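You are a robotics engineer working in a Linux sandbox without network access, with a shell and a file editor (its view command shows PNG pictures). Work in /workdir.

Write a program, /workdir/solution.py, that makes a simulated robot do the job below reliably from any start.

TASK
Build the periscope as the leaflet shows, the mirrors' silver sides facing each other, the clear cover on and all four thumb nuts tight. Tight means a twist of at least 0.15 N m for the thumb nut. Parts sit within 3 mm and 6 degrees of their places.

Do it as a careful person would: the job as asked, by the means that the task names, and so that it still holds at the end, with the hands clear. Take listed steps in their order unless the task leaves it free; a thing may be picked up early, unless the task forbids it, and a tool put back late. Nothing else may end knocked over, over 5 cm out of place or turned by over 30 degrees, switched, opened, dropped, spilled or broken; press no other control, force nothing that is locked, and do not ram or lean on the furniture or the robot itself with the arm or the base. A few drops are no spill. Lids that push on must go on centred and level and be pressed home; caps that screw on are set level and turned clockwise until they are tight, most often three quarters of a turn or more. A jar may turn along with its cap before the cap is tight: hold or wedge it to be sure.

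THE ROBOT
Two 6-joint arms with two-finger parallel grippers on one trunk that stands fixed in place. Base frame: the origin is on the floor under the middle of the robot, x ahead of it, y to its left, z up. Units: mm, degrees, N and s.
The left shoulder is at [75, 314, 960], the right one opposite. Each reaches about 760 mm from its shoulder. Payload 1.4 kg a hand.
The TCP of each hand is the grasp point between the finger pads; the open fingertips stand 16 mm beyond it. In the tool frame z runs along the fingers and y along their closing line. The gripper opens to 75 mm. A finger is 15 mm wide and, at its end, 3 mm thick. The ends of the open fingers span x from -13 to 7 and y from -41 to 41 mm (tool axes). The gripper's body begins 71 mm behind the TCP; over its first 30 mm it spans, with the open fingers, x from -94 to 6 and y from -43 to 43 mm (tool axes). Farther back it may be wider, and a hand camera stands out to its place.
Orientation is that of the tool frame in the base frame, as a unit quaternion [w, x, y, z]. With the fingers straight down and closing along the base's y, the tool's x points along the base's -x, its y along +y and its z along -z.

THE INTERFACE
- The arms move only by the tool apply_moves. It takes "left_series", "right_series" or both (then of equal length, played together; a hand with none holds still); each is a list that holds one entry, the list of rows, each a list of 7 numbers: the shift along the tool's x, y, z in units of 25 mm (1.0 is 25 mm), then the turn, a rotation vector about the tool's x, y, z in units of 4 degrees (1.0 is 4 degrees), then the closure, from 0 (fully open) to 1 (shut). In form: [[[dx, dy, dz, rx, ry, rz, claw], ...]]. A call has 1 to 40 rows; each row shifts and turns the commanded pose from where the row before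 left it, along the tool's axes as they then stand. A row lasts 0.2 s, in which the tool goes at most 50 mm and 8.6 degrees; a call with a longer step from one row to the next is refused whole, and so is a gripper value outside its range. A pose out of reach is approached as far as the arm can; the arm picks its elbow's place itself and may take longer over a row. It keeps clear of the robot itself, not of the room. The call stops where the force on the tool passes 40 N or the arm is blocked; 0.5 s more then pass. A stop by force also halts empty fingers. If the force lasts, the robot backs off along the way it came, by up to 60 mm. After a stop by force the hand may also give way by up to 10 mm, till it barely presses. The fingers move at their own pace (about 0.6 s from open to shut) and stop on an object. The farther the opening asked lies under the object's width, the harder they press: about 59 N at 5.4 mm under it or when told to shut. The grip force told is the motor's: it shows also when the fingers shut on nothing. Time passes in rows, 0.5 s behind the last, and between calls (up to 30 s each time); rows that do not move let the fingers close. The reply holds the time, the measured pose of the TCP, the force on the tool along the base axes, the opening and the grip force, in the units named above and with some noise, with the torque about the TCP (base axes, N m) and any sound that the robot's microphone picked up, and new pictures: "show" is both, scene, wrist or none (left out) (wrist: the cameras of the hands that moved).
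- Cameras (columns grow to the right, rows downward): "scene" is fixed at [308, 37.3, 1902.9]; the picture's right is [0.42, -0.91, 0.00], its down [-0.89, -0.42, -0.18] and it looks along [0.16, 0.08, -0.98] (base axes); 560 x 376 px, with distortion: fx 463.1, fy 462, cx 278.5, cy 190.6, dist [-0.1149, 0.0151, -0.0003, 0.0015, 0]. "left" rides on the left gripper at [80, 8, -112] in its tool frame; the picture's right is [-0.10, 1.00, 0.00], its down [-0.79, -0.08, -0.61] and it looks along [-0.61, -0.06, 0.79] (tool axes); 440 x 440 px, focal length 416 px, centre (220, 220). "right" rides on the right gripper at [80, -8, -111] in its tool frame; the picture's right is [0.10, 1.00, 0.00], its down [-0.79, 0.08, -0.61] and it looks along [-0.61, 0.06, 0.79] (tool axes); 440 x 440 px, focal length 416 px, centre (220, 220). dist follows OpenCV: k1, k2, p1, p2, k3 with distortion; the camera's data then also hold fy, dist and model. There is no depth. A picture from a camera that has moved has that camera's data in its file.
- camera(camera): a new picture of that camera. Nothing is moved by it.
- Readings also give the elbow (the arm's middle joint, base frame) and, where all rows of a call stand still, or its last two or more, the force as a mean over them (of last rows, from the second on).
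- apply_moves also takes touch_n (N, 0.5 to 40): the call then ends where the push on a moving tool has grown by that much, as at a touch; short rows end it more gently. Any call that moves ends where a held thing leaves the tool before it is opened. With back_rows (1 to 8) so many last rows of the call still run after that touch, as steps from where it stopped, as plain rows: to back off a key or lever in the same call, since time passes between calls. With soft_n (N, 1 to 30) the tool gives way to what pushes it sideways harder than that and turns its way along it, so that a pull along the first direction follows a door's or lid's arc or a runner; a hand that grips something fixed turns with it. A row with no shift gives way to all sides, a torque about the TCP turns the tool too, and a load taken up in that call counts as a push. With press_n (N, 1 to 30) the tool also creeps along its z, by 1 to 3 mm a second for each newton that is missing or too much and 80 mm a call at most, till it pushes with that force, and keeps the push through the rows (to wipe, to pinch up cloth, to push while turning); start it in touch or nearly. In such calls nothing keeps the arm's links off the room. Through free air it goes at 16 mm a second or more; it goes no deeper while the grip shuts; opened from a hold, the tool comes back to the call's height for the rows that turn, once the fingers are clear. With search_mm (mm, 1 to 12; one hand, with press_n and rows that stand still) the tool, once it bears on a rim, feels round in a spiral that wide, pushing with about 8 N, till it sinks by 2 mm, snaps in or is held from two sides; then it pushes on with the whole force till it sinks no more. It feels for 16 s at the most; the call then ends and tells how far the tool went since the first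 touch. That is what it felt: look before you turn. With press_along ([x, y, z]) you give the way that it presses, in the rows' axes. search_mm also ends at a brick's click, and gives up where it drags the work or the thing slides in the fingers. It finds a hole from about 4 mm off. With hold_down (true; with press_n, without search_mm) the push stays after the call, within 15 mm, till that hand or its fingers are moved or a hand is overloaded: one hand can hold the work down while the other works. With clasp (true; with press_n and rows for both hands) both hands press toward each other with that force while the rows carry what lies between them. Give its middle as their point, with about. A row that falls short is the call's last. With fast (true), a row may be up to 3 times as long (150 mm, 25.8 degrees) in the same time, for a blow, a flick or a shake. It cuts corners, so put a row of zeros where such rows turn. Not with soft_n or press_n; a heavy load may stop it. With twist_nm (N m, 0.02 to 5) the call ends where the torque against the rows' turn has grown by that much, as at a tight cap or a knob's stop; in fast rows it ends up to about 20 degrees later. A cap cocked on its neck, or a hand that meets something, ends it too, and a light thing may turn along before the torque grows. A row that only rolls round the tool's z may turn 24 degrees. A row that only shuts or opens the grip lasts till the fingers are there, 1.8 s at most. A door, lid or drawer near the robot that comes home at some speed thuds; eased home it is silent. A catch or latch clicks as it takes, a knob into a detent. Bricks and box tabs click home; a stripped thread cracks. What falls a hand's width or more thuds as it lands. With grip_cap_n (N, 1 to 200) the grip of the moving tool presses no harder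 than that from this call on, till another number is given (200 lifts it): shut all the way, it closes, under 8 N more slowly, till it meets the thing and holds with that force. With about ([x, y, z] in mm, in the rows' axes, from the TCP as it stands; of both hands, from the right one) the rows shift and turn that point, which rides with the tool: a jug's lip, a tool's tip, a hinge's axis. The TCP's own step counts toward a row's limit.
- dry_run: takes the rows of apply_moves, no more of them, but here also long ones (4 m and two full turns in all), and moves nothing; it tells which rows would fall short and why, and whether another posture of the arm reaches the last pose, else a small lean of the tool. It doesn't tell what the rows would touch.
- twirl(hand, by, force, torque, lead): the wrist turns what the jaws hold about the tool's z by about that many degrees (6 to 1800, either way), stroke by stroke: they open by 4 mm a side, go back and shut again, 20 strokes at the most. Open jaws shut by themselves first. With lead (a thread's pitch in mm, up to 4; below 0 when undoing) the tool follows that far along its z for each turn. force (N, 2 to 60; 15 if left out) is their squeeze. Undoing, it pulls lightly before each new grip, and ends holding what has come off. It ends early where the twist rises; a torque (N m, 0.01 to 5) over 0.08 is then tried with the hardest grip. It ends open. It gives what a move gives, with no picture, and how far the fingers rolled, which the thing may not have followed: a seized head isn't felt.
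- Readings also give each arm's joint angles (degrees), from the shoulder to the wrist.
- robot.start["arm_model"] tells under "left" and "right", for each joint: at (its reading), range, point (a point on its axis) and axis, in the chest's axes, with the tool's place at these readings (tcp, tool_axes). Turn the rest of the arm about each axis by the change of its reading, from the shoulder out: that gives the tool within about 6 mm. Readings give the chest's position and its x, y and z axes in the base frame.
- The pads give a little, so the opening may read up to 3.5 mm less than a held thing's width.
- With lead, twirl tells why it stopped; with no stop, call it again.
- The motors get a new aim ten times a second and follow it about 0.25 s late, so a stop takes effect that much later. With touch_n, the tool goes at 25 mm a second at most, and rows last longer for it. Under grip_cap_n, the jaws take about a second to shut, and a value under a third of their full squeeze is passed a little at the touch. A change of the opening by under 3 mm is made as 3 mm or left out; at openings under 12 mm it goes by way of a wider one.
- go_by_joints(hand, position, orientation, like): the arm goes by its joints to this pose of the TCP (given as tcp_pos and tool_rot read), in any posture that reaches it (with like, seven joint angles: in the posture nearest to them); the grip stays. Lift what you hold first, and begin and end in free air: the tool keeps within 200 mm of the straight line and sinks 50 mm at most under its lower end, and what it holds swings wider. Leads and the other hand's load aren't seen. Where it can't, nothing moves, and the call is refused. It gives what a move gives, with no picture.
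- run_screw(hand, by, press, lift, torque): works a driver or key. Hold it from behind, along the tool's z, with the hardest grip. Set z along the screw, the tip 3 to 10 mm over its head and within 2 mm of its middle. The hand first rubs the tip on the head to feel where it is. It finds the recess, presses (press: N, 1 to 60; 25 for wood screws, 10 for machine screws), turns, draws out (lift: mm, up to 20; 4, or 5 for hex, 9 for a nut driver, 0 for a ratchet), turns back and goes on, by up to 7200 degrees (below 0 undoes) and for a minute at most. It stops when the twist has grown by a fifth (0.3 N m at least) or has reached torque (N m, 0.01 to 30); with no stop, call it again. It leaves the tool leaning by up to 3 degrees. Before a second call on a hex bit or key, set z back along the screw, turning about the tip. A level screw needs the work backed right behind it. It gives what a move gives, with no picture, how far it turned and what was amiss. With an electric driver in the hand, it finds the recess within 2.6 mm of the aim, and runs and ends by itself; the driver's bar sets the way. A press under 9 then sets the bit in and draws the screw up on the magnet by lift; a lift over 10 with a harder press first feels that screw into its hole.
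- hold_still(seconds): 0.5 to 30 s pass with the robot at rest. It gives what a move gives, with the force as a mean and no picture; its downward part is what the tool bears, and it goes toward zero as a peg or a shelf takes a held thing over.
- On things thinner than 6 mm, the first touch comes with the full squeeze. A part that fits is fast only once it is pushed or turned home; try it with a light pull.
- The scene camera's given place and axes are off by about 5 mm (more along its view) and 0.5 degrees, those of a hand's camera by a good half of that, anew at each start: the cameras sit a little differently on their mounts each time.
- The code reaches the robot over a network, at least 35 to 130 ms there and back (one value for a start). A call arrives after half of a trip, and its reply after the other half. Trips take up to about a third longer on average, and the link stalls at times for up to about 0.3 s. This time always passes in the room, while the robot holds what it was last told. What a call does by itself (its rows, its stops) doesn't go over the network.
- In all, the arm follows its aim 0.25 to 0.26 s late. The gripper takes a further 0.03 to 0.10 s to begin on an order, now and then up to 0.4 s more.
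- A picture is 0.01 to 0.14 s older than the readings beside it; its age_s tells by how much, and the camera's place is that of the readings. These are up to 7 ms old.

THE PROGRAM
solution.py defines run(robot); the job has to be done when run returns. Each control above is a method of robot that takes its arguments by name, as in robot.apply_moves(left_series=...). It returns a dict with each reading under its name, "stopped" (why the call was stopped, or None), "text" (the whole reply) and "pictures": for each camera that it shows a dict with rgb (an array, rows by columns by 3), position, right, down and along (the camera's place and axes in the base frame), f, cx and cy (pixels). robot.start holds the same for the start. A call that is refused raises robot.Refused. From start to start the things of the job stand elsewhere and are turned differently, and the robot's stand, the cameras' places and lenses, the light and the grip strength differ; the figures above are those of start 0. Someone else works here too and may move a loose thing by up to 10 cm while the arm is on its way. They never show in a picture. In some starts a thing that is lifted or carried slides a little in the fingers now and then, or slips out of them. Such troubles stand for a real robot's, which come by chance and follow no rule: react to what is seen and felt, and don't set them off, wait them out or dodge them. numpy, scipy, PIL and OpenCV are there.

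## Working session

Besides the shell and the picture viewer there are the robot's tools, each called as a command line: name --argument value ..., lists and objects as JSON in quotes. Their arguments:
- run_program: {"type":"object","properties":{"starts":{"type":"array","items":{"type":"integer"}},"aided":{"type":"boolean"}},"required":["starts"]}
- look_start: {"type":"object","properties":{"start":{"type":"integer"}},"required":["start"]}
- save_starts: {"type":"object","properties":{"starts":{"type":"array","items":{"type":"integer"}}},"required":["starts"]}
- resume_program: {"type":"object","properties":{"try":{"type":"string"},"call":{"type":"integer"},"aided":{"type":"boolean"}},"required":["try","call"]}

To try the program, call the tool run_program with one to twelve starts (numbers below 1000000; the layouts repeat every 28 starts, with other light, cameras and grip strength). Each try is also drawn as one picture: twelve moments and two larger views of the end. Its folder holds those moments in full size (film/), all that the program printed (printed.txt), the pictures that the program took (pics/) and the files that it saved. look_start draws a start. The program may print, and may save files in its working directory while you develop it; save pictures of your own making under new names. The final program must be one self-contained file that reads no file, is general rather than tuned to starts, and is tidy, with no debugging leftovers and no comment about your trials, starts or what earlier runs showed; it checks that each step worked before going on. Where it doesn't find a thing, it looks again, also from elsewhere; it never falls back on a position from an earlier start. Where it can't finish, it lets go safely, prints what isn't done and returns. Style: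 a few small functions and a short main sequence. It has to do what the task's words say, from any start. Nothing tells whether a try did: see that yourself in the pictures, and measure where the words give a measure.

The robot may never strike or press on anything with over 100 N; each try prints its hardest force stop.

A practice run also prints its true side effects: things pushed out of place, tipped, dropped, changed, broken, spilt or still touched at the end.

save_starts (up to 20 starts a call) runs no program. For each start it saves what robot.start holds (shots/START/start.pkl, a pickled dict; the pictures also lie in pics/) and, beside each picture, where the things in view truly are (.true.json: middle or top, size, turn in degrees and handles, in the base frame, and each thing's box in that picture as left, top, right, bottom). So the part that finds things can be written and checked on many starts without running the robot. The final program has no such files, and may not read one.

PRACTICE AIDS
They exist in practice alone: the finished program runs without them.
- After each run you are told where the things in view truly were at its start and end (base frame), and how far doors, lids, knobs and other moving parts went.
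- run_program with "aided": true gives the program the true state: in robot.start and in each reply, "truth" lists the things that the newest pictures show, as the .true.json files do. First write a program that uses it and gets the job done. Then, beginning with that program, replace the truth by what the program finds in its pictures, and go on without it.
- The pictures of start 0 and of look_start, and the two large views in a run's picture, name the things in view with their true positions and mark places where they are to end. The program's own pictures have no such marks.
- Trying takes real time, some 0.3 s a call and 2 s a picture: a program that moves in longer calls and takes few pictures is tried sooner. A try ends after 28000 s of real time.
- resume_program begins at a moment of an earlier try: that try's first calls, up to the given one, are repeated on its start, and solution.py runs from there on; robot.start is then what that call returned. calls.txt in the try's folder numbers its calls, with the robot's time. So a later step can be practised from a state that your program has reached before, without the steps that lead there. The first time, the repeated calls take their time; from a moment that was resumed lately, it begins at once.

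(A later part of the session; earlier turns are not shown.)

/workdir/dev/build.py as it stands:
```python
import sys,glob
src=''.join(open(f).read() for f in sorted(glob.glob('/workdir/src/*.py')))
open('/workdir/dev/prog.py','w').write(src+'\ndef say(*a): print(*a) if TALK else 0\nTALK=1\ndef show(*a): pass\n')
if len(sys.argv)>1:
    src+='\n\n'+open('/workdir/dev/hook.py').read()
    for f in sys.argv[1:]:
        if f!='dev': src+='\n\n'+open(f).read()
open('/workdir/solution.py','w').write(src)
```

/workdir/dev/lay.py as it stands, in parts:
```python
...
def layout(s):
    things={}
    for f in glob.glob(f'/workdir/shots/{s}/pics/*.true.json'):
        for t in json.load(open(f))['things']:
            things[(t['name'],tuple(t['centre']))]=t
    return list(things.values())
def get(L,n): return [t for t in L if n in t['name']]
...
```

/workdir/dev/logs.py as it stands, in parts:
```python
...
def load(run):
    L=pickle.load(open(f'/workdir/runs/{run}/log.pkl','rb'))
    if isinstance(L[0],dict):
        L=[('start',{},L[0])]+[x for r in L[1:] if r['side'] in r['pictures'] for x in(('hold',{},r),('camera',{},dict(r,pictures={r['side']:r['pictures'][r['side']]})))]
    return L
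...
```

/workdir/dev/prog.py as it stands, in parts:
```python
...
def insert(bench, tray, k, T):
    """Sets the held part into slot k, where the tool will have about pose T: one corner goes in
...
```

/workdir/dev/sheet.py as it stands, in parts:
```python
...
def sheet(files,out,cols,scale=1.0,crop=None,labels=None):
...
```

```bash
cd /workdir; cat src/c_things.py; cat dev/hook.py dev/d.sh dev/res.sh dev/ed.py
```

```text
# ---------------------------------------------------------------- the cover and the nuts

PLATE, HANDLE, ROUND = np.array([131, 60, 3.0]), np.array([40, 11, 13.0]), 4.0
COVER_SEAT, HANDLE_PLACE = shift(z=HEIGHT - SUNK), shift(z=2 * PLATE[2] + HANDLE[2])
# A nut's frame lies in the middle of its body, z toward its flat side.  Radius, bottom and top:
NUT_BODY, NUT_COLLAR, NUT_HOLE = (12.8, -6.5, 6.5), (7.5, -11.5, -6.5), 3.3


def locate(views, model, T, spread, reaches=(10, 6)):
    """Refines the pose of a thing whose edges are model(eye); also tells the share that agrees."""
    v, spread, shares = np.zeros(6), np.diag(np.square(spread)), []
    for view in views:
        before, mean = inv(view.camera) @ T, v
        for stage in (reaches, (4, 3, 2)):
            edges = model(inv(before @ untwist(v))[:3, 3])
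            v, after, agree, seen = fit(view, edges, lambda v: before @ untwist(v), mean, spread,
                                        stage, v)
        spread = after + np.diag(np.repeat([1.0, 0.3], 3) ** 2)
        shares.append(agree / max(seen, 0.5 * len(edges.rows), 1))
    return T @ untwist(v), np.mean(shares)


def slid(view, model, T):
    """A pose shifted on its level to where the picture shows the thing's outline."""
    seen = inv(view.camera) @ T
    pixel = view.pixels(seen, np.zeros(3)) + model(inv(seen)[:3, 3]).best_shift(view, seen, 26)
    return pose(view.ground(pixel, T[2, 3]), T[:3, :3])


def in_hand(views, model, hold, masked=True):
    """The tool's pose in the frame of the thing it holds, which may have slid away from hold."""
    def frame(v):
        return inv(hold @ untwist(v) @ views[0].arm.mount)

    def estimate(view):
        image, fits = view.clear if masked else view.rgb, []
        for z, pitch in product((0, -4, -8), (0, -5, 5)):
            v = fit(view, edges, frame, np.zeros(6), spread, (12, 6, 3, 2), [0, 0, z, 0, pitch, 0],
                    image)[0]
            at, normal = edges.drawn(view, frame(v))
            contrast = np.average(edges.contrast(image, at[:, None], normal)[:, 0],
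                                  weights=1 / edges.rows[:, 10])
            fits.append((contrast - 0.005 * v @ inv(spread) @ v, v))
        say('   estimate', *max(fits, key=lambda f: f[0]))
        show(view, edges, frame(max(fits, key=lambda f: f[0])[1]), 'hand')
        return max(fits, key=lambda f: f[0])[1]

    edges = model(inv(frame(np.zeros(6)))[:3, 3])
    spread = np.diag(np.square([3, 0.3, 4, 0.3, 2.5, 0.3]))
    return hold @ untwist(np.median([estimate(view) for view in views], axis=0))


def held_part_edges(kind, hold, eye):
    """The outline of a part, as far as it stands clear of the fingers that hold it."""
    edges = Edges()
    edges.add_box(np.eye(4), part_half(kind), eye, kind, rounded=1.5, floor=True, spacing=1)
    ends = abs(edges.rows[:, 4]) > 0.9
    edges.rows[~ends, 10] = 3
    edges.rows = edges.rows[ends | (apply(inv(hold), edges.rows[:, :3])[:, 0] > 12)]
    return edges


def red_side(view, T):
    """Whether the mirror at pose T has its red back toward its own +y (1) or -y (-1)."""
    side = np.sign(apply(inv(T), view.camera[:3, 3])[1])
    face = [(x, side * THICK / 2, z) for x, z in product(range(-24, 25, 6), range(0, 22, 4))]
    red = np.nanmean(sample(likeness(view, "mirror"), view.pixels(inv(view.camera) @ T, face)))
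    return side if red > 0.5 else -side


def seating(view, tray, k):
    """How the part in slot k stands off its seat, and how well the picture shows it."""
    kind, seat = tray.slots[k][0], tray.seat(k)

    def model(eye):
        edges = Edges()
        edges.add_box(shift(z=SUNK / 2), part_half(kind) - UP * SUNK / 2, eye, kind, rounded=1.0,
                      spacing=2)
        for T, half in tray.solids():
            edges.hide(inv(seat) @ T, half + 1.0, eye)
        return edges

    T, share = locate([view], model, tray.seen @ seat, [0.5, 0.4, 4, 2, 3, 0.3], (14, 9, 6))
    return twist(inv(tray.seen @ seat) @ T), share


def cover_edges(eye):
    """The cover's frame lies in the middle of its plate's underside."""
    edges = Edges()
    edges.add_box(shift(z=PLATE[2]), PLATE, eye, "steel", 1.5, floor=True, spacing=6)
    edges.hide(HANDLE_PLACE, HANDLE + 1, eye)
    edges.add_box(HANDLE_PLACE, HANDLE, eye, "wood", rounded=ROUND, floor=True, spacing=2.5)
    return edges


def find_cover(view):
    """The cover's pose, or None."""
    inside = np.concatenate([ring(HANDLE - inset, 4) for inset in (3, 7)])
    layers = [("handle", TABLE + 38, inside), ("not handle", TABLE + 38, ring(HANDLE + 24))]
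    fits = [locate([view], cover_edges, shift(*place[:2], TABLE + 12) @ turn(z=place[2]),
                   [8, 8, 3, 3, 3, 4], (14, 9, 6))
            for place, _ in search([view], layers, 180)]
    T, share = max(fits, key=lambda f: f[1])
    return T if share > 0.6 else None


def nut_edges(eye):
    edges = Edges()
    for radius, low, high in (NUT_BODY, NUT_COLLAR):
        edges.add_circle(radius, low, "dark", bulge=-1)
        edges.add_circle(radius, high, "dark", bulge=1)
        for side in (1, -1) if norm(eye[:2]) > radius else ():
            out = turn(z=bearing(eye) + side * np.degrees(np.arccos(radius / norm(eye[:2]))))[:3, 0]
            edges.add(out * radius + UP * low, out * radius + UP * high, out, "dark", spacing=2)
    points, along, outward = edges.rows[:, :3], edges.rows[:, 3:6], edges.rows[:, 6:9]
    sight = unit(points - eye)
    aside = unit(np.cross(sight, along))
    aside *= np.sign((aside * outward).sum(1, keepdims=True))
    rays = (points + aside * 0.5)[:, None] + sight[:, None] * np.arange(-30, 30, 0.5)[:, None]
    for radius, low, high in (NUT_BODY, NUT_COLLAR):
        inside = (norm(rays[..., :2], axis=2) < radius) & (rays[..., 2] > low) & (rays[..., 2] < high)
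        edges.rows[inside.any(1), 10] = 0
    edges.rows = edges.rows[edges.rows[:, 10] > 0]
    if abs(unit(eye)[2]) > 0.3:
        edges.add_circle(NUT_HOLE, NUT_BODY[2] if eye[2] > 0 else NUT_COLLAR[1], "dark", count=20)
    return edges


def dark_spots(view):
    """Pixels at the middles of dark grey patches that are about as large as a nut."""
    rgb = cv2.GaussianBlur(view.rgb, (0, 0), 1.0)
    around = cv2.morphologyEx(rgb[..., 0].copy(), cv2.MORPH_CLOSE, np.ones((95, 95)))
    dark = (rgb[..., 0] < 0.6 * around) & (abs(rgb[..., 0] - rgb[..., 2]) < 0.17 * around)
    dark = (dark & ~np.isnan(view.clear[..., 0])).astype(np.uint8)
    depth = cv2.distanceTransform(np.pad(dark, 1), cv2.DIST_L2, 5)[1:-1, 1:-1]
    spots = []
    while depth.max() > 4:
        pixel = np.array(np.unravel_index(depth.argmax(), depth.shape)[::-1])
        radius = view.f * 13 / norm(view.ground(pixel, TABLE + 15) - view.camera[:3, 3])
        if 0.45 * radius < depth.max() < 1.25 * radius:
            spots.append(pixel)
        cv2.circle(depth, pixel, int(max(1.4 * radius, 1.5 * depth.max())), 0, -1)
    return spots


def rest_height(tilt):
    """How high the middle of a nut's body is when it touches the ground at some tilt."""
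    across, along = np.sin(np.radians(tilt)), np.cos(np.radians(tilt))
    return max(radius * across - z * along for radius, *ends in (NUT_BODY, NUT_COLLAR) for z in ends)


def find_nut(views, pixel, grounds):
    """The pose of the nut that a pixel of the last view shows on one of some grounds, or None."""
    ways = [(0, 0, [5, 5, 2, 0.01, 0.01]), (180, 0, [5, 5, 2, 0.01, 0.01])]
    ways += [(tilt, heading, spread) for heading in range(0, 360, 30)
             for tilt, spread in ((90, [2, 5, 5, 15, 0.01]), (40, [4, 5, 4, 15, 10]))]
    fits = []
    for ground, (tilt, heading, spread) in product(grounds, ways):
        T = pose(views[-1].ground(pixel, ground + rest_height(tilt))) @ turn(z=heading) @ turn(y=tilt)
        T, share = locate(views, nut_edges, slid(views[-1], nut_edges, T), [*spread, 0.01], (8, 6))
        fits.append((share - 0.05 * (tilt == 40), T))
    share, T = max(fits, key=lambda f: f[0])
    return T if share > 0.6 else None
# ---- development hooks
import pickle as _pk, time as _time, traceback as _tb
np.set_printoptions(precision=2,suppress=True,linewidth=220)
_LOG=[];_OUT=[];_LAST=[];_N=[0]
def say(*a):
    with open('dbg.txt','a') as f: print(f'[{_N[0]}]',*a,file=f)
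class _Rob:
    def __init__(s,r): s._r=r;s.start=r.start;s.Refused=r.Refused;_LOG.append(('start',{},r.start))
    def __getattr__(s,n):
        def f(**k):
            r=getattr(s._r,n)(**k);_LOG.append((n,k,r));_N[0]+=1
            ex=[l for l in r['text'].split('\n') if not l.startswith(('left_','right_','time_s','chest','left joints allow','right joints allow','taken','stops so far'))]
            sd=k.get('hand') or ('left' if 'left_series' in k else 'right' if 'right_series' in k else None)
            o={a:b for a,b in k.items() if 'series' not in a}
            if sd and sd+'_tcp_pos' in r: 
                with open('calls2.txt','a') as g: print(_N[0],r.get('time_s'),n,sd[0],o,r[sd+'_tcp_pos'],'F',r[sd+'_force'],'M',r[sd+'_wrist_torque'],'op',r[sd+'_opening'],r[sd+'_grasp_force'],r['stopped'] or '',ex or '',file=g)
            if ex or r['stopped']: say('  !',n,o,r['stopped'],ex)
            return r
        return f
def overlay(view,edges,T,txt='',s=1):
    im=np.uint8(np.where(np.isnan(view.clear),view.rgb*.8+[25,0,25],view.rgb))[:,:,::-1]
    im=cv2.resize(im,None,fx=s,fy=s,interpolation=cv2.INTER_CUBIC)
    if edges is not None and len(edges.rows):
        at,n=edges.drawn(view,T);f,g,iv=edges.seek(view.clear,at,n,2)
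        for p,q,ok,i in zip(at,f,g,iv):
            if i: cv2.circle(im,tuple(np.round((p+.5)*s-.5).astype(int)),1 if s>1 else 0,(0,255,0) if ok and norm(p-q)<1.3 else (255,0,0),-1)
    im=im[::-1,::-1].copy();cv2.putText(im,txt,(4,16),0,.5,(0,255,255),1);return im
_fit=fit
def fit(view,edges,frame,*a,**k):
    o=_fit(view,edges,frame,*a,**k);_LAST[:]=[view,edges,frame(o[0]),o[2],o[3]];return o
_measure=Bench.measure
def _m(self,view,tray,*a,**k):
    old=tray.place.copy();ok=_measure(self,view,tray,*a,**k)
    say('measure',view.arm.side[0],tray.name,ok,_LAST[3:],tray.place,'d',tray.place-old,'local',gap(tray.pose,tray.seen) if ok else '')
    cv2.imwrite(f'o{_N[0]:04d}_{tray.name}.jpg',overlay(*_LAST[:3],f'{_N[0]} {tray.name} {ok}'));return ok
Bench.measure=_m
def truth(r,name): return [t for t in r.get('truth',[]) if name in t['name']]
def guarded(main):
    def run(robot):
        try: main(_Rob(robot))
        except Exception:
            say(_tb.format_exc());print(_tb.format_exc()[-700:])
        _pk.dump(_LOG,open('log.pkl','wb'))
    return run
if 'run' in globals(): run=guarded(run)
def _wrap(name,fmt):
    f=globals()[name]
    def g(*a,**k):
        r=f(*a,**k);say(name,*fmt(r,*a,**k));return r
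    globals()[name]=g
_wrap('route',lambda r,b,t,s:(t.name,None) if r is None else (t.name,len(r),r[0],r[-1]))
_wrap('grasp',lambda r,arm,T,*a:(arm.side[0],gap(T,arm.pose),arm.opening))
def show(view,edges,T,name):
    import copy;v=copy.copy(view);v.clear=v.rgb;cv2.imwrite(f'o{_N[0]:04d}_{name}.jpg',overlay(v,edges,T,str(_N[0]),2))
_wrap('insert',lambda r,b,t,k,T,*a:(r,t.name,k))
_locate=locate
def locate(views,model,*a,**k):
    r=_locate(views,model,*a,**k)
    if len(views)==1: cv2.imwrite(f'o{_N[0]:04d}_loc.jpg',overlay(*_LAST[:3],f'{_N[0]} {r[1]:.2f}'))
    return r

_fn=find_nut
def find_nut(views,*a):
    T=_fn(views,*a);say('find_nut',None if T is None else (T[:3,3],T[:3,2]))
    v=views[-1];cv2.imwrite(f'o{_N[0]:04d}_nut.jpg',overlay(v,None if T is None else nut_edges(apply(inv(T),v.camera[:3,3])),None if T is None else inv(v.camera)@T,f'{_N[0]}'));return T
_AK=('claw','balance','given_mount','command');_TK=('filled','covered','nuts','seen');_BK=('spread','cover','pulled','mirror_turned','spots')
def keep(b,steps):
    D=dict(start=_LOG[0][2],state=b.state,left=len(steps),n=_N[0],b={k:getattr(b,k) for k in _BK},
      arms=[{k:getattr(a,k) for k in _AK} for a in(b.left,b.right)],trays=[{k:getattr(a,k) for k in _TK} for a in(b.board,b.rack,b.mat)])
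    _pk.dump(D,open(f'state_{_N[0]:04d}.pkl','wb'));say('TIME',b.left.reply['time_s'],b.right.reply['time_s'],'real %.0f cpu %.0f'%(_time.time()-_T0,_time.process_time()))
_T0=_time.time()
def restore(robot,f):
    D=_pk.load(open(f,'rb'));now=robot.start;robot.start=D['start'];_LOG[0]=('start',{},D['start']);b=Bench(robot);b.state[:]=D['state'];_N[0]=D['n']
    b.__dict__.update(D['b'])
    for o,d in zip((b.left,b.right,b.board,b.rack,b.mat),D['arms']+D['trays']): o.__dict__.update(d)
    for a in(b.left,b.right): a.take(now);a.command=a.reading
    return b,job()[-D['left']:] if D['left'] else []
#!/bin/bash
# usage: d.sh run [from] [to] : filtered debug log
awk -v a=${2:-0} -v b=${3:-99999} '{n=substr($1,2)+0; if(n>=a&&n<=b)print}' /workdir/runs/$1/dbg.txt | grep -v "${4:-\] measure.*True}" | cut -c1-${W:-170}
#!/bin/bash
# res.sh RUN CALL COUNT
printf "STATE='/workdir/runs/$1/state_%04d.pkl';COUNT=$3\n" $2 > /workdir/dev/e6p.py
python /workdir/dev/build.py /workdir/dev/e6p.py /workdir/dev/${4:-e6}.py
import os
def sub(f,a,b,n=1):
    s=open(f).read(); assert a in s,(f,a); open(f,'w').write(s.replace(a,b,n))
def between(f,a,b,new):
    s=open(f).read(); i=s.index(a); j=s.index(b,i+1) if b else len(s); open(f,'w').write(s[:i]+new+s[j:])
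A,B,C,D,E,F,G=['/workdir/src/'+n for n in sorted(os.listdir('/workdir/src'))][:7]
H='/workdir/dev/hook.py'
```

```bash
cd /workdir; for s in 3 4; do echo == $s; W=170 dev/d.sh 016_start$s 0 9999 zzzz | head -50; done
```

```text
== 3
[10] measure l rack True [304, 329] [394.28 184.59  -2.23] d [394.28 184.59  -2.23] local [ 0.04  0.05 -0.1   0.01 -0.01 -0.  ]
[13] measure l rack True [276, 359] [398.89 187.93   0.32] d [4.61 3.34 2.55] local [-0.07 -0.21  0.11 -0.04  0.04  0.09]
[16] measure l rack True [352, 369] [398.91 188.22   0.36] d [0.02 0.28 0.04] local [-0.04  0.08  0.13 -0.06  0.04  0.08]
[19] measure l board False [41, 516] [0. 0. 0.] d [0. 0. 0.] local 
[22] measure l board False [51, 576] [0. 0. 0.] d [0. 0. 0.] local 
[25] measure l board False [57, 462] [0. 0. 0.] d [0. 0. 0.] local 
[28] measure l board False [93, 321] [0. 0. 0.] d [0. 0. 0.] local 
[31] measure l board False [82, 300] [0. 0. 0.] d [0. 0. 0.] local 
[34] measure l board False [63, 240] [0. 0. 0.] d [0. 0. 0.] local 
[37] measure l board False [37, 535] [0. 0. 0.] d [0. 0. 0.] local 
[40] measure l board False [63, 563] [0. 0. 0.] d [0. 0. 0.] local 
[40] FAILED survey () the board is not to be seen
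[51] measure l rack True [332, 408] [398.65 188.31   0.5 ] d [-0.28  0.08  0.13] local [-0.01 -1.49  0.36 -0.19 -0.02 -0.12]
[54] measure l rack True [275, 346] [398.05 188.12   0.46] d [-0.59 -0.18 -0.04] local [-0.11 -0.91  0.22 -0.06  0.02 -0.03]
[57] measure l rack True [359, 374] [398.07 188.01   0.43] d [ 0.02 -0.11 -0.03] local [-0.65 -0.43  0.07 -0.08  0.11  0.02]
[60] measure l board False [61, 522] [0. 0. 0.] d [0. 0. 0.] local 
[63] measure l board False [48, 565] [0. 0. 0.] d [0. 0. 0.] local 
[66] measure l board False [62, 418] [0. 0. 0.] d [0. 0. 0.] local 
[69] measure l board False [81, 290] [0. 0. 0.] d [0. 0. 0.] local 
[72] measure l board False [54, 211] [0. 0. 0.] d [0. 0. 0.] local 
[75] measure l board False [53, 238] [0. 0. 0.] d [0. 0. 0.] local 
[79] measure l board False [37, 527] [0. 0. 0.] d [0. 0. 0.] local 
[83] measure l board False [40, 610] [0. 0. 0.] d [0. 0. 0.] local 
[83] FAILED survey () the board is not to be seen
[94] measure l rack True [329, 404] [398.1  188.08   0.42] d [ 0.02  0.06 -0.01] local [ 0.42 -0.02  0.22 -0.06 -0.08 -0.01]
[97] measure l rack True [284, 354] [397.7  188.02   0.41] d [-0.4  -0.07 -0.02] local [-0.25 -0.74 -0.04 -0.    0.06 -0.09]
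[100] measure l rack True [357, 374] [397.64 188.14   0.44] d [-0.06  0.13  0.03] local [-0.27  0.02  0.01 -0.08  0.11  0.08]
[103] measure l board False [58, 562] [0. 0. 0.] d [0. 0. 0.] local 
[106] measure l board False [76, 350] [0. 0. 0.] d [0. 0. 0.] local 
[109] measure l board False [73, 446] [0. 0. 0.] d [0. 0. 0.] local 
[112] measure l board False [35, 417] [0. 0. 0.] d [0. 0. 0.] local 
[115] measure l board False [71, 295] [0. 0. 0.] d [0. 0. 0.] local 
[118] measure l board False [65, 248] [0. 0. 0.] d [0. 0. 0.] local 
[121] measure l board False [34, 207] [0. 0. 0.] d [0. 0. 0.] local 
[124] measure l board False [37, 613] [0. 0. 0.] d [0. 0. 0.] local 
[124] FAILED survey () the board is not to be seen
[135] measure l rack True [335, 409] [397.73 188.16   0.41] d [ 0.08  0.01 -0.02] local [ 0.31  0.32 -0.04 -0.01 -0.05  0.02]
[138] measure l rack True [278, 347] [397.34 188.13   0.41] d [-0.39 -0.03 -0.01] local [-0.14 -0.91  0.2  -0.06  0.01 -0.02]
[141] measure l rack True [359, 374] [397.22 188.27   0.44] d [-0.13  0.14  0.04] local [-0.05  0.45 -0.24  0.04  0.05  0.01]
[144] measure l board False [44, 524] [0. 0. 0.] d [0. 0. 0.] local 
[147] measure l board False [62, 578] [0. 0. 0.] d [0. 0. 0.] local 
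[150] measure l board False [67, 436] [0. 0. 0.] d [0. 0. 0.] local 
[153] measure l board False [54, 419] [0. 0. 0.] d [0. 0. 0.] local 
[156] measure l board False [76, 306] [0. 0. 0.] d [0. 0. 0.] local 
[159] measure l board False [58, 271] [0. 0. 0.] d [0. 0. 0.] local 
[162] measure l board False [33, 215] [0. 0. 0.] d [0. 0. 0.] local 
[165] measure l board False [50, 560] [0. 0. 0.] d [0. 0. 0.] local 
[165] FAILED survey () the board is not to be seen
[176] measure l rack True [328, 403] [397.25 188.31   0.43] d [ 0.02  0.03 -0.01] local [ 0.31 -0.02  0.12 -0.08 -0.02  0.  ]
[179] measure l rack True [276, 346] [397.12 188.32   0.46] d [-0.13  0.01  0.03] local [ 0.21 -0.43  0.49  0.   -0.03  0.  ]
== 4
[7] measure l rack True [296, 322] [396.75 185.31  -1.4 ] d [396.75 185.31  -1.4 ] local [-0.03 -0.09 -0.06 -0.02  0.01  0.  ]
[10] measure l rack True [318, 399] [399.06 187.22  -0.28] d [2.31 1.9  1.12] local [-0.06 -0.38  0.11 -0.12  0.03  0.02]
[13] measure l rack True [373, 397] [398.94 187.6   -0.24] d [-0.12  0.39  0.04] local [-0.33 -0.02  0.05 -0.09  0.06  0.01]
[16] measure l board False [49, 525] [0. 0. 0.] d [0. 0. 0.] local 
[19] measure l board False [37, 380] [0. 0. 0.] d [0. 0. 0.] local 
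[22] measure l board False [58, 587] [0. 0. 0.] d [0. 0. 0.] local 
[25] measure l board False [59, 477] [0. 0. 0.] d [0. 0. 0.] local 
[28] measure l board False [84, 334] [0. 0. 0.] d [0. 0. 0.] local 
[31] measure l board True [38, 314] [ 505.87 -128.82  -91.09] d [ 505.87 -128.82  -91.09] local [-0.04 -0.61  0.85 -0.15  0.01 -0.  ]
[34] measure l board True [424, 463] [ 502.86 -129.54  -91.74] d [-3.01 -0.72 -0.65] local [-1.06  0.85  0.23 -0.01  0.28  0.07]
[37] measure l board True [527, 598] [ 502.43 -127.24  -91.49] d [-0.43  2.31  0.25] local [-0.63  0.59 -0.18 -0.26  0.24  0.08]
[38]   ! apply_moves {} stopped in row 23 (left hand): the arm was blocked; the commanded pose is now the measured one ['the left forearm leant on something, up to 18 N',
[38] FAILED survey () the left arm was stopped on its way
[39]   ! apply_moves {'grip_cap_n': 200} None ['the left forearm leant on something, up to 6 N']
[40]   ! apply_moves {'grip_cap_n': 200} None ['the left forearm leant on something, up to 6 N']
[41]   ! apply_moves {} None ['the left forearm leant on something, up to 6 N']
[49] measure l rack True [338, 417] [399.28 187.46  -0.62] d [ 0.18 -0.1   0.01] local [-0.1  -0.04 -0.54  0.05  0.03 -0.02]
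[52] measure l rack True [302, 391] [399.2  187.24  -0.62] d [-0.09 -0.21  0.  ] local [-0.01 -0.75 -0.26  0.02  0.01 -0.09]
[55] measure l rack True [373, 396] [399.18 187.26  -0.6 ] d [-0.02  0.02  0.01] local [-0.58  0.51 -0.54  0.13  0.06 -0.04]
[58] measure l board True [488, 549] [ 502.77 -126.87  -91.49] d [ 0.17  0.27 -0.04] local [ 0.08 -0.01  0.54 -0.24  0.12 -0.01]
[61] measure l board True [421, 464] [ 503.1  -127.02  -91.5 ] d [ 0.33 -0.15 -0.  ] local [-0.02  0.11  0.86 -0.04  0.14  0.01]
[64] measure l board True [527, 605] [ 502.9  -126.88  -91.49] d [-0.2   0.15  0.01] local [-0.9   0.21 -0.25 -0.17  0.21  0.03]
[65]   ! apply_moves {} stopped in row 23 (left hand): the arm was blocked (forearm on something outside); the commanded pose is now the measured one ['the left forearm l
[65] FAILED survey () the left arm was stopped on its way
[66]   ! apply_moves {'grip_cap_n': 200} None ['the left forearm leant on something, up to 8 N']
[67]   ! apply_moves {'grip_cap_n': 200} None ['the left forearm leant on something, up to 8 N']
[68]   ! apply_moves {} None ['the left forearm leant on something, up to 8 N']
[76] measure l rack True [342, 419] [399.79 187.11  -0.67] d [ 0.11 -0.08  0.  ] local [ 0.18 -0.59 -0.24  0.01  0.   -0.12]
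[79] measure l rack True [301, 388] [399.79 186.97  -0.68] d [ 0.   -0.13 -0.  ] local [ 0.12 -0.43 -0.16  0.14 -0.   -0.14]
[82] measure l rack True [373, 397] [399.81 187.    -0.66] d [0.02 0.03 0.02] local [-0.28  0.67 -0.49  0.13  0.07  0.07]
[85] measure l board True [490, 549] [ 503.14 -126.7   -91.49] d [ 0.09  0.08 -0.03] local [ 0.4   0.1   0.36 -0.21  0.11  0.05]
[88] measure l board True [425, 464] [ 503.12 -126.87  -91.52] d [-0.02 -0.17 -0.03] local [-0.59 -0.57  0.76 -0.09  0.17 -0.05]
[91] measure l board True [524, 600] [ 502.96 -126.8   -91.51] d [-0.17  0.07  0.01] local [-0.86 -0.15 -0.37 -0.22  0.14  0.02]
[92]   ! apply_moves {} stopped in row 23 (left hand): the arm was blocked (forearm on something outside); the commanded pose is now the measured one ['the left forearm l
[92] FAILED survey () the left arm was stopped on its way
[93]   ! apply_moves {'grip_cap_n': 200} None ['the left forearm leant on something, up to 5 N']
[94]   ! apply_moves {'grip_cap_n': 200} None ['the left forearm leant on something, up to 5 N']
[95]   ! apply_moves {} None ['the left forearm leant on something, up to 5 N']
[103] measure l rack True [340, 421] [399.92 186.94  -0.73] d [ 0.06 -0.01  0.  ] local [ 0.29  0.08 -0.19  0.03 -0.04  0.01]
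[106] measure l rack True [307, 391] [399.89 186.87  -0.73] d [-0.03 -0.07  0.  ] local [ 0.34 -0.64  0.11  0.08 -0.05 -0.12]
[109] measure l rack True [370, 395] [399.89 186.9   -0.72] d [-0.    0.03  0.01] local [ 0.02  0.84 -0.48  0.16 -0.01  0.03]
[112] measure l board True [483, 549] [ 503.06 -126.73  -91.52] d [ 0.09  0.02 -0.02] local [ 0.76 -0.64  1.22 -0.26 -0.06 -0.09]
[115] measure l board True [427, 472] [ 502.97 -126.87  -91.56] d [-0.09 -0.14 -0.04] local [-0.79 -0.86  0.88 -0.15  0.16 -0.06]
[118] measure l board True [523, 598] [ 502.86 -126.79  -91.56] d [-0.11  0.07  0.  ] local [-0.81  0.12 -0.71 -0.19  0.23  0.05]
[119]   ! apply_moves {} stopped in row 23 (left hand): the arm was blocked; the commanded pose is now the measured one ['the left forearm leant on something, up to 24 N'
[119] FAILED survey () the left arm was stopped on its way
[120]   ! apply_moves {'grip_cap_n': 200} None ['the left forearm leant on something, up to 6 N']
[121]   ! apply_moves {'grip_cap_n': 200} None ['the left forearm leant on something, up to 6 N']
[122]   ! apply_moves {} None ['the left forearm leant on something, up to 6 N']
[130] measure l rack True [337, 418] [399.95 186.86  -0.78] d [ 0.06 -0.01 -0.  ] local [ 0.83  0.35 -0.07  0.07 -0.1   0.03]
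```

```bash
cd /workdir; cat dev/lay.py; cat dev/sheet.py; python - <<'E'
import sys; sys.path.insert(0,'dev')
import lay, numpy as np
np.set_printoptions(precision=0,suppress=True,linewidth=200)
for s in range(28):
    print(s, lay.layout(s) if False else '')
    break
print(lay.layout(3))
E
```

```text
import json,glob,numpy as np
def layout(s):
    things={}
    for f in glob.glob(f'/workdir/shots/{s}/pics/*.true.json'):
        for t in json.load(open(f))['things']:
            things[(t['name'],tuple(t['centre']))]=t
    return list(things.values())
def get(L,n): return [t for t in L if n in t['name']]
if __name__=='__main__':
  for s in range(28):
    L=layout(s)
    g=lambda n:' '.join('(%d,%d|%d%s)'%(*t['centre'][:2],t['yaw'],' t%d'%t['tilt'] if t['tilt'] else '') for t in get(L,n))
    print(s,'R',g('rack'),'B',g('grooved'),'cb',g('cover board'),'C',g('periscope cover'),'N',g('nut'))
import cv2, numpy as np, sys
def sheet(files,out,cols,scale=1.0,crop=None,labels=None):
    ims=[]
    for i,f in enumerate(files):
        im=cv2.imread(f) if isinstance(f,str) else f
        if crop: im=im[crop[1]:crop[3],crop[0]:crop[2]]
        im=cv2.resize(im,None,fx=scale,fy=scale,interpolation=cv2.INTER_CUBIC if scale>1 else cv2.INTER_AREA)
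        if labels: cv2.putText(im,str(labels[i]),(4,16),0,0.55,(0,255,255),2)
        ims.append(im)
    h=max(i.shape[0] for i in ims); w=max(i.shape[1] for i in ims)
    rows=(len(ims)+cols-1)//cols
    S=np.zeros((rows*h,cols*w,3),np.uint8)
    for i,im in enumerate(ims):
        S[i//cols*h:i//cols*h+im.shape[0],i%cols*w:i%cols*w+im.shape[1]]=im
    cv2.imwrite(out,S)
0 
[{'name': 'grooved periscope board', 'centre': [503.0, -124.0, 782.0], 'size': [262.0, 120.0, 83.0], 'yaw': 89.0, 'tilt': 0, 'foot_top_z': [740.0, 823.0], 'box': [0, 209, 202, 341]}, {'name': 'long wall', 'centre': [503.0, 188.0, 776.0], 'size': [137.0, 8.0, 58.0], 'yaw': -90.0, 'tilt': 0, 'foot_top_z': [747.0, 805.0], 'box': [298, 250, 334, 289]}, {'name': 'long wall', 'centre': [451.0, 188.0, 776.0], 'size': [137.0, 8.0, 58.0], 'yaw': -90.0, 'tilt': 0, 'foot_top_z': [747.0, 805.0], 'box': [301, 204, 440, 250]}, {'name': 'end wall', 'centre': [399.0, 240.0, 776.0], 'size': [63.0, 8.0, 58.0], 'yaw': -90.0, 'tilt': 0, 'foot_top_z': [747.0, 805.0], 'box': [399, 159, 440, 198]}, {'name': 'end wall', 'centre': [399.0, 136.0, 776.0], 'size': [63.0, 8.0, 58.0], 'yaw': -90.0, 'tilt': 0, 'foot_top_z': [747.0, 805.0], 'box': [288, 165, 372, 206]}, {'name': 'window pane', 'centre': [347.0, 240.0, 776.0], 'size': [75.0, 8.0, 58.0], 'yaw': -90.0, 'tilt': 0, 'foot_top_z': [747.0, 805.0], 'box': [404, 106, 440, 143]}, {'name': 'window pane', 'centre': [347.0, 136.0, 776.0], 'size': [75.0, 8.0, 58.0], 'yaw': -90.0, 'tilt': 0, 'foot_top_z': [747.0, 805.0], 'box': [283, 111, 391, 152]}, {'name': 'red-backed mirror', 'centre': [295.0, 240.0, 776.0], 'size': [70.0, 8.0, 58.0], 'yaw': -90.0, 'tilt': 0, 'foot_top_z': [747.0, 805.0], 'box': [420, 43, 440, 70]}, {'name': 'red-backed mirror', 'centre': [295.0, 136.0, 776.0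], 'size': [70.0, 8.0, 58.0], 'yaw': -90.0, 'tilt': 0, 'foot_top_z': [747.0, 805.0], 'box': [287, 48, 401, 86]}, {'name': 'periscope cover', 'centre': [400.0, -356.0, 768.0], 'size': [262.0, 120.0, 32.0], 'yaw': 0.0, 'tilt': 0, 'foot_top_z': [752.0, 784.0]}, {'name': 'thumb nut', 'centre': [321.0, -475.0, 761.0], 'size': [26.0, 26.0, 18.0], 'yaw': -157.0, 'tilt': 0, 'foot_top_z': [752.0, 770.0]}, {'name': 'thumb nut', 'centre': [376.0, -521.0, 753.0], 'size': [26.0, 26.0, 18.0], 'yaw': 6.0, 'tilt': 90, 'foot_top_z': [737.0, 768.0]}, {'name': 'thumb nut', 'centre': [432.0, -462.0, 761.0], 'size': [26.0, 26.0, 18.0], 'yaw': -90.0, 'tilt': 0, 'foot_top_z': [752.0, 770.0]}, {'name': 'thumb nut', 'centre': [496.0, -462.0, 761.0], 'size': [26.0, 26.0, 18.0], 'yaw': -90.0, 'tilt': 0, 'foot_top_z': [752.0, 770.0]}, {'name': 'cover board', 'centre': [400.0, -392.0, 746.0], 'size': [210.0, 270.0, 12.0], 'yaw': -90.0, 'tilt': 0, 'foot_top_z': [740.0, 752.0]}, {'name': 'wall rack', 'centre': [399.0, 188.0, 748.0], 'size': [210.0, 260.0, 17.0], 'yaw': -90.0, 'tilt': 0, 'foot_top_z': [740.0, 757.0], 'box': [264, 9, 440, 273]}]
```

```bash
cd /workdir; sed -n 28,46p runs/016_start4/calls2.txt | cut -c1-420; ls runs/016_start4 | grep -v '^o' ; ls shots/4/pics
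```

```text
68 100.7 apply_moves l {} [300.4, 301.2, 988.6] F [2.6, -0.7, 0.7] M [-0.02, -0.05, -0.02] op 75.0 0.2  ['the left forearm leant on something, up to 8 N']
71 103.8 apply_moves l {} [328.5, 130.3, 989.4] F [-3.8, 2.4, -3.1] M [-0.04, -0.01, -0.02] op 75.0 0.0  
74 106.6 apply_moves l {} [289.2, 228.1, 950.4] F [3.0, -0.4, 1.1] M [0.04, 0.02, 0.03] op 75.0 0.1  
77 109.7 apply_moves l {} [301.4, 173.6, 924.6] F [-2.6, 1.4, -1.0] M [0.01, -0.02, -0.01] op 75.0 0.0  
80 113.9 apply_moves l {} [338.8, 262.6, 923.0] F [2.1, -1.3, 0.7] M [-0.03, 0.07, 0.05] op 75.0 0.1  
83 118.0 apply_moves l {} [404.1, -20.0, 929.7] F [-5.0, 5.7, -0.9] M [-0.04, -0.04, -0.02] op 75.0 0.1  
86 121.7 apply_moves l {} [370.5, -111.0, 872.5] F [-2.9, 6.0, -1.0] M [0.0, 0.04, -0.05] op 75.0 0.1  
89 126.9 apply_moves l {} [496.9, 7.1, 872.4] F [3.2, -1.0, 1.1] M [0.03, 0.04, 0.01] op 75.0 0.0  
92 133.3 apply_moves l {} [317.5, 434.0, 982.4] F [-1.4, -4.5, -1.9] M [-0.02, -0.02, -0.03] op 75.0 0.1 stopped in row 23 (left hand): the arm was blocked (forearm on something outside); the commanded pose is now the measured one ['the left forearm leant on something, up to 22 N', 'stopped in row 23 (left hand): the arm was blocked (forearm on something outside); the commanded pose is now the measured one']
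93 134.3 apply_moves l {'grip_cap_n': 200} [317.2, 434.2, 982.5] F [-0.3, -4.1, -0.7] M [-0.02, -0.02, -0.01] op 75.0 0.1  ['the left forearm leant on something, up to 5 N']
94 135.3 apply_moves r {'grip_cap_n': 200} [200.0, -464.9, 990.9] F [0.5, 0.4, 1.2] M [0.02, -0.02, 0.01] op 75.0 0.0  ['the left forearm leant on something, up to 5 N']
95 137.4 apply_moves l {} [299.7, 300.0, 988.0] F [2.2, 0.9, 1.5] M [-0.04, -0.04, -0.05] op 75.0 0.2  ['the left forearm leant on something, up to 5 N']
98 140.5 apply_moves l {} [330.9, 133.5, 989.7] F [-3.7, 1.1, -2.8] M [-0.02, -0.04, -0.05] op 75.0 0.2  
101 143.3 apply_moves l {} [291.6, 227.7, 949.1] F [2.0, -1.2, 0.6] M [-0.01, 0.04, 0.01] op 75.0 0.1  
104 146.5 apply_moves l {} [300.2, 172.7, 925.6] F [0.6, 0.3, 1.6] M [0.0, 0.04, -0.05] op 75.0 0.1  
107 150.8 apply_moves l {} [337.6, 263.2, 922.7] F [0.9, -0.7, 0.5] M [0.03, 0.01, 0.03] op 75.0 0.0  
110 155.0 apply_moves l {} [401.5, -20.5, 927.9] F [6.2, -5.8, 1.1] M [0.08, 0.04, -0.05] op 75.0 0.2  
113 158.7 apply_moves l {} [372.5, -111.0, 874.1] F [-2.9, 1.8, 0.4] M [0.01, 0.07, -0.03] op 75.0 0.1  
116 163.9 apply_moves l {} [497.3, 7.1, 873.5] F [-5.9, 3.7, -1.0] M [0.02, -0.05, 0.08] op 75.0 0.0  
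calls.txt
calls2.txt
dbg.txt
film
film.png
log.pkl
pics
printed.txt
solution.py
000_left.json
000_left.png
000_left.true.json
000_right.json
000_right.png
000_right.true.json
000_scene.json
000_scene.png
000_scene.true.json
```

```bash
cd /workdir; python - <<'E'
import sys; sys.path.insert(0,'dev')
from sheet import sheet
sheet(['shots/4/pics/000_scene.png','shots/3/pics/000_scene.png','shots/21/pics/000_scene.png','shots/0/pics/000_scene.png'],'v/a.png',2,1.3)
E
```

```text
(no output)
```

View /workdir/v/a.png

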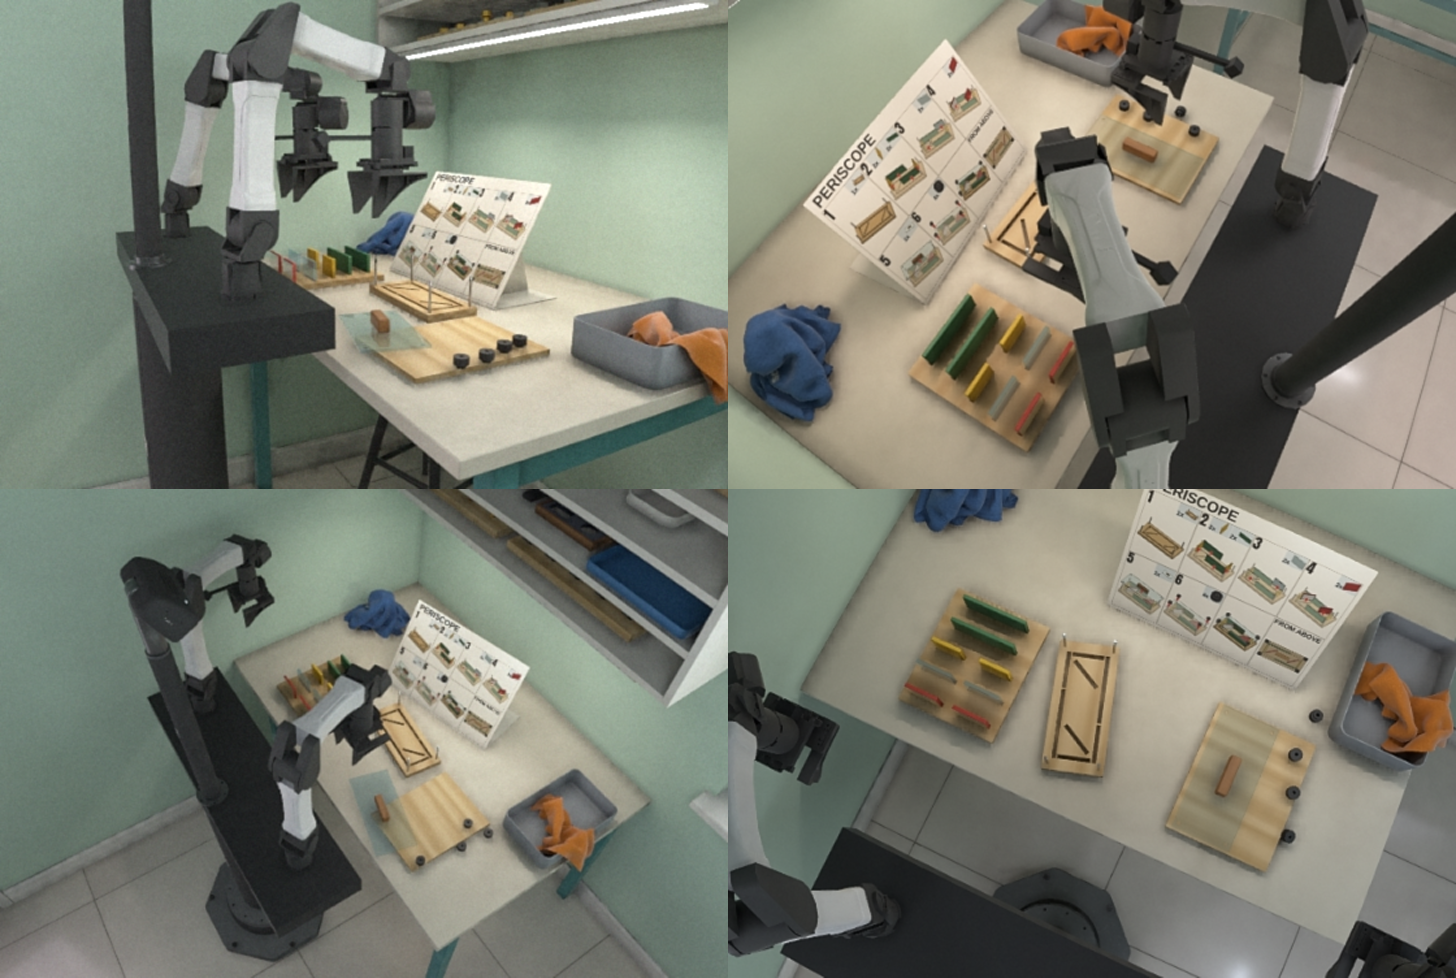

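```bash
cd /workdir; python - <<'E'
import sys,pickle,json; sys.path.insert(0,'dev')
import lay, numpy as np, cv2
np.set_printoptions(precision=0,suppress=True,linewidth=200)
for s in range(28):
    L=lay.layout(s); S=pickle.load(open(f'shots/{s}/start.pkl','rb'))
    g=lambda n:' '.join('(%d,%d|%d)'%(*t['centre'][:2],t['yaw']) for t in lay.get(L,n))
    print(s,'R',g('rack'),'B',g('grooved'),'cb',g('cover board'),'L',np.array(S['left_tcp_pos']),'Rr',np.array(S['right_tcp_pos']))
def ground(s,px,z):
    c=json.load(open(f'shots/{s}/pics/000_scene.json'))
    K=np.array([[c.get('fx',c.get('f')),0,c['cx']],[0,c.get('fy',c.get('f')),c['cy']],[0,0,1]])
    u=cv2.undistortPoints(np.array([[px]],float),K,np.array(c.get('dist',[0]*5),float))[0,0]
    r=np.array(c['right'])*u[0]+np.array(c['down'])*u[1]+np.array(c['along']);p=np.array(c['position'])
    return p+r*(z-p[2])/r[2]
print(ground(0,(57.7,157),740), ground(21,(417/1.3,(583-489)/1.3),740),ground(21,(233/1.3,(660-489)/1.3),740),ground(21,(650/1.3,(802-489)/1.3),740),ground(21,(437/1.3,(948-489)/1.3),740))
E
grep -n "stopped\|leant" runs/016_start21/calls2.txt | cut -c1-330 | head; grep -c "leant" runs/016_start*/calls2.txt
```

```text
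0 R (549,388|-90) B (558,157|-163) cb (550,-192|-90) L [228. 501. 980.] Rr [ 289. -421.  978.]
1 R (499,338|-90) B (552,76|-56) cb (500,-242|-90) L [ 244.  476. 1023.] Rr [ 273. -443.  979.]
2 R (499,338|-90) B (597,52|-93) cb (503,-251|-91) L [251. 474. 980.] Rr [ 315. -108.  981.]
3 R (399,188|-90) B (503,-124|89) cb (400,-392|-90) L [271.  42. 980.] Rr [ 337. -316.  980.]
4 R (399,188|-90) B (504,-125|89) cb (400,-392|-90) L [269.  54. 980.] Rr [ 302. -255.  980.]
5 R (552,287|-90) B (554,-14|-73) cb (550,-292|-90) L [266. 456. 980.] Rr [ 309. -130. 1011.]
6 R (499,238|-90) B (537,-39|74) cb (489,-354|-85) L [ 277.  436. 1015.] Rr [ 240. -484.  980.]
7 R (449,288|-90) B (503,10|96) cb (425,-277|-84) L [309. 127. 980.] Rr [ 296. -153.  981.]
8 R (549,288|-90) B (537,22|-97) cb (550,-292|-90) L [260. 463. 980.] Rr [ 298. -148.  981.]
9 R (549,288|-90) B (590,11|-118) cb (576,-271|-88) L [262. 460. 979.] Rr [ 260. -464.  980.]
10 R (547,289|-90) B (582,-55|4) cb (551,-302|-93) L [267. 456. 980.] Rr [ 293. -160.  980.]
11 R (549,388|-90) B (539,110|-34) cb (550,-192|-90) L [233. 496. 980.] Rr [ 284. -426.  979.]
12 R (449,338|-90) B (479,23|-72) cb (450,-242|-90) L [338. 205. 980.] Rr [ 263.  -78. 1008.]
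13 R (499,338|-90) B (522,39|104) cb (497,-242|-88) L [ 252.  475. 1024.] Rr [ 316. -108.  981.]
14 R (549,288|-90) B (583,-65|-180) cb (550,-292|-90) L [273. 450. 979.] Rr [ 296. -155. 1013.]
15 R (499,338|-90) B (511,49|102) cb (490,-246|-86) L [246. 478. 980.] Rr [ 272. -442.  980.]
16 R (549,288|-90) B (578,37|-167) cb (546,-300|-84) L [ 262.  458. 1002.] Rr [ 259. -464.  979.]
17 R (499,338|-90) B (489,76|-33) cb (518,-220|-97) L [242. 483. 979.] Rr [ 312. -118.  981.]
18 R (499,338|-90) B (492,107|158) cb (494,-250|-88) L [239. 485. 980.] Rr [ 278. -435.  980.]
19 R (549,288|-90) B (580,3|44) cb (550,-292|-90) L [ 263.  455. 1012.] Rr [ 257. -468.  980.]
20 R (499,338|-90) B (501,59|-80) cb (500,-242|-90) L [247. 483. 980.] Rr [ 314. -112.  981.]
21 R (449,238|-90) B (550,-65|84) cb (450,-342|-90) L [ 279.  434. 1012.] Rr [ 282. -179. 1018.]
22 R (549,288|-90) B (597,35|28) cb (550,-292|-90) L [258. 466. 979.] Rr [ 304. -138. 1019.]
23 R (499,338|-90) B (494,48|105) cb (500,-242|-90) L [249. 477. 980.] Rr [ 261.  -83. 1019.]
24 R (499,338|-90) B (521,37|131) cb (506,-243|-90) L [ 246.  474. 1024.] Rr [ 311. -124.  981.]
25 R (499,338|-90) B (492,59|-63) cb (500,-242|-90) L [248. 478. 980.] Rr [ 272. -444.  978.]
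26 R (549,238|-90) B (563,-25|53) cb (523,-343|-82) L [272. 449. 979.] Rr [ 250. -477.  980.]
27 R (549,288|-90) B (600,67|9) cb (549,-294|-89) L [258. 468. 980.] Rr [ 315. -110.  981.]
[332. 698. 740.] [1038.  517.  740.] [253. 527. 740.] [1039. -666.  740.] [ 250. -660.  740.]
439:655 922.3 apply_moves r {'twist_nm': 0.25} [265.8, 18.7, 832.2] F [-1.6, -0.1, -0.4] M [-0.12, 0.08, 0.02] op 25.0 26.1 stopped in row 22 (right hand): the torque grew by the amount asked; the commanded pose is now the measured one ['stopped in row 22 (right hand): the torque grew by the amount asked; the commanded pose is n
447:665 949.8 apply_moves r {'twist_nm': 0.25} [269.0, 21.4, 834.8] F [0.3, 4.7, 2.0] M [0.05, -0.12, -0.04] op 24.7 25.3 stopped in row 8 (right hand): the torque grew by the amount asked; the commanded pose is now the measured one ['stopped in row 8 (right hand): the torque grew by the amount asked; the commanded pose is now t
451:669 955.5 apply_moves r {'twist_nm': 0.25} [270.6, 18.5, 835.5] F [1.3, 5.6, 2.9] M [-0.14, 0.09, -0.06] op 25.0 24.2 stopped in row 4 (right hand): the torque grew by the amount asked; the commanded pose is now the measured one ['stopped in row 4 (right hand): the torque grew by the amount asked; the commanded pose is now t
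466:690 986.6 apply_moves r {'twist_nm': 0.25} [267.4, 22.7, 834.2] F [1.1, 2.9, 2.6] M [0.03, -0.14, -0.03] op 24.7 25.0 stopped in row 4 (right hand): the torque grew by the amount asked; the commanded pose is now the measured one ['stopped in row 4 (right hand): the torque grew by the amount asked; the commanded pose is now t
470:694 992.4 apply_moves r {'twist_nm': 0.25} [268.0, 20.8, 835.9] F [0.7, 4.0, 2.7] M [0.01, -0.06, -0.02] op 24.7 22.4 stopped in row 4 (right hand): the torque grew by the amount asked; the commanded pose is now the measured one ['stopped in row 4 (right hand): the torque grew by the amount asked; the commanded pose is now t
504:740 1053.9 apply_moves l {} [205.5, 463.0, 987.7] F [0.5, -0.2, 0.5] M [0.0, 0.04, 0.05] op 74.6 0.0 stopped in row 15 (left hand): the arm was blocked; the commanded pose is now the measured one ['the left forearm leant on something, up to 13 N', 'stopped in row 15 (left hand): the arm was blocked; the commanded pose is now
runs/016_start0/calls2.txt:0
runs/016_start1/calls2.txt:0
runs/016_start10/calls2.txt:0
runs/016_start14/calls2.txt:0
runs/016_start2/calls2.txt:0
runs/016_start21/calls2.txt:1
runs/016_start23/calls2.txt:0
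runs/016_start26/calls2.txt:1
runs/016_start3/calls2.txt:1
runs/016_start4/calls2.txt:20
runs/016_start7/calls2.txt:0
runs/016_start9/calls2.txt:0
```

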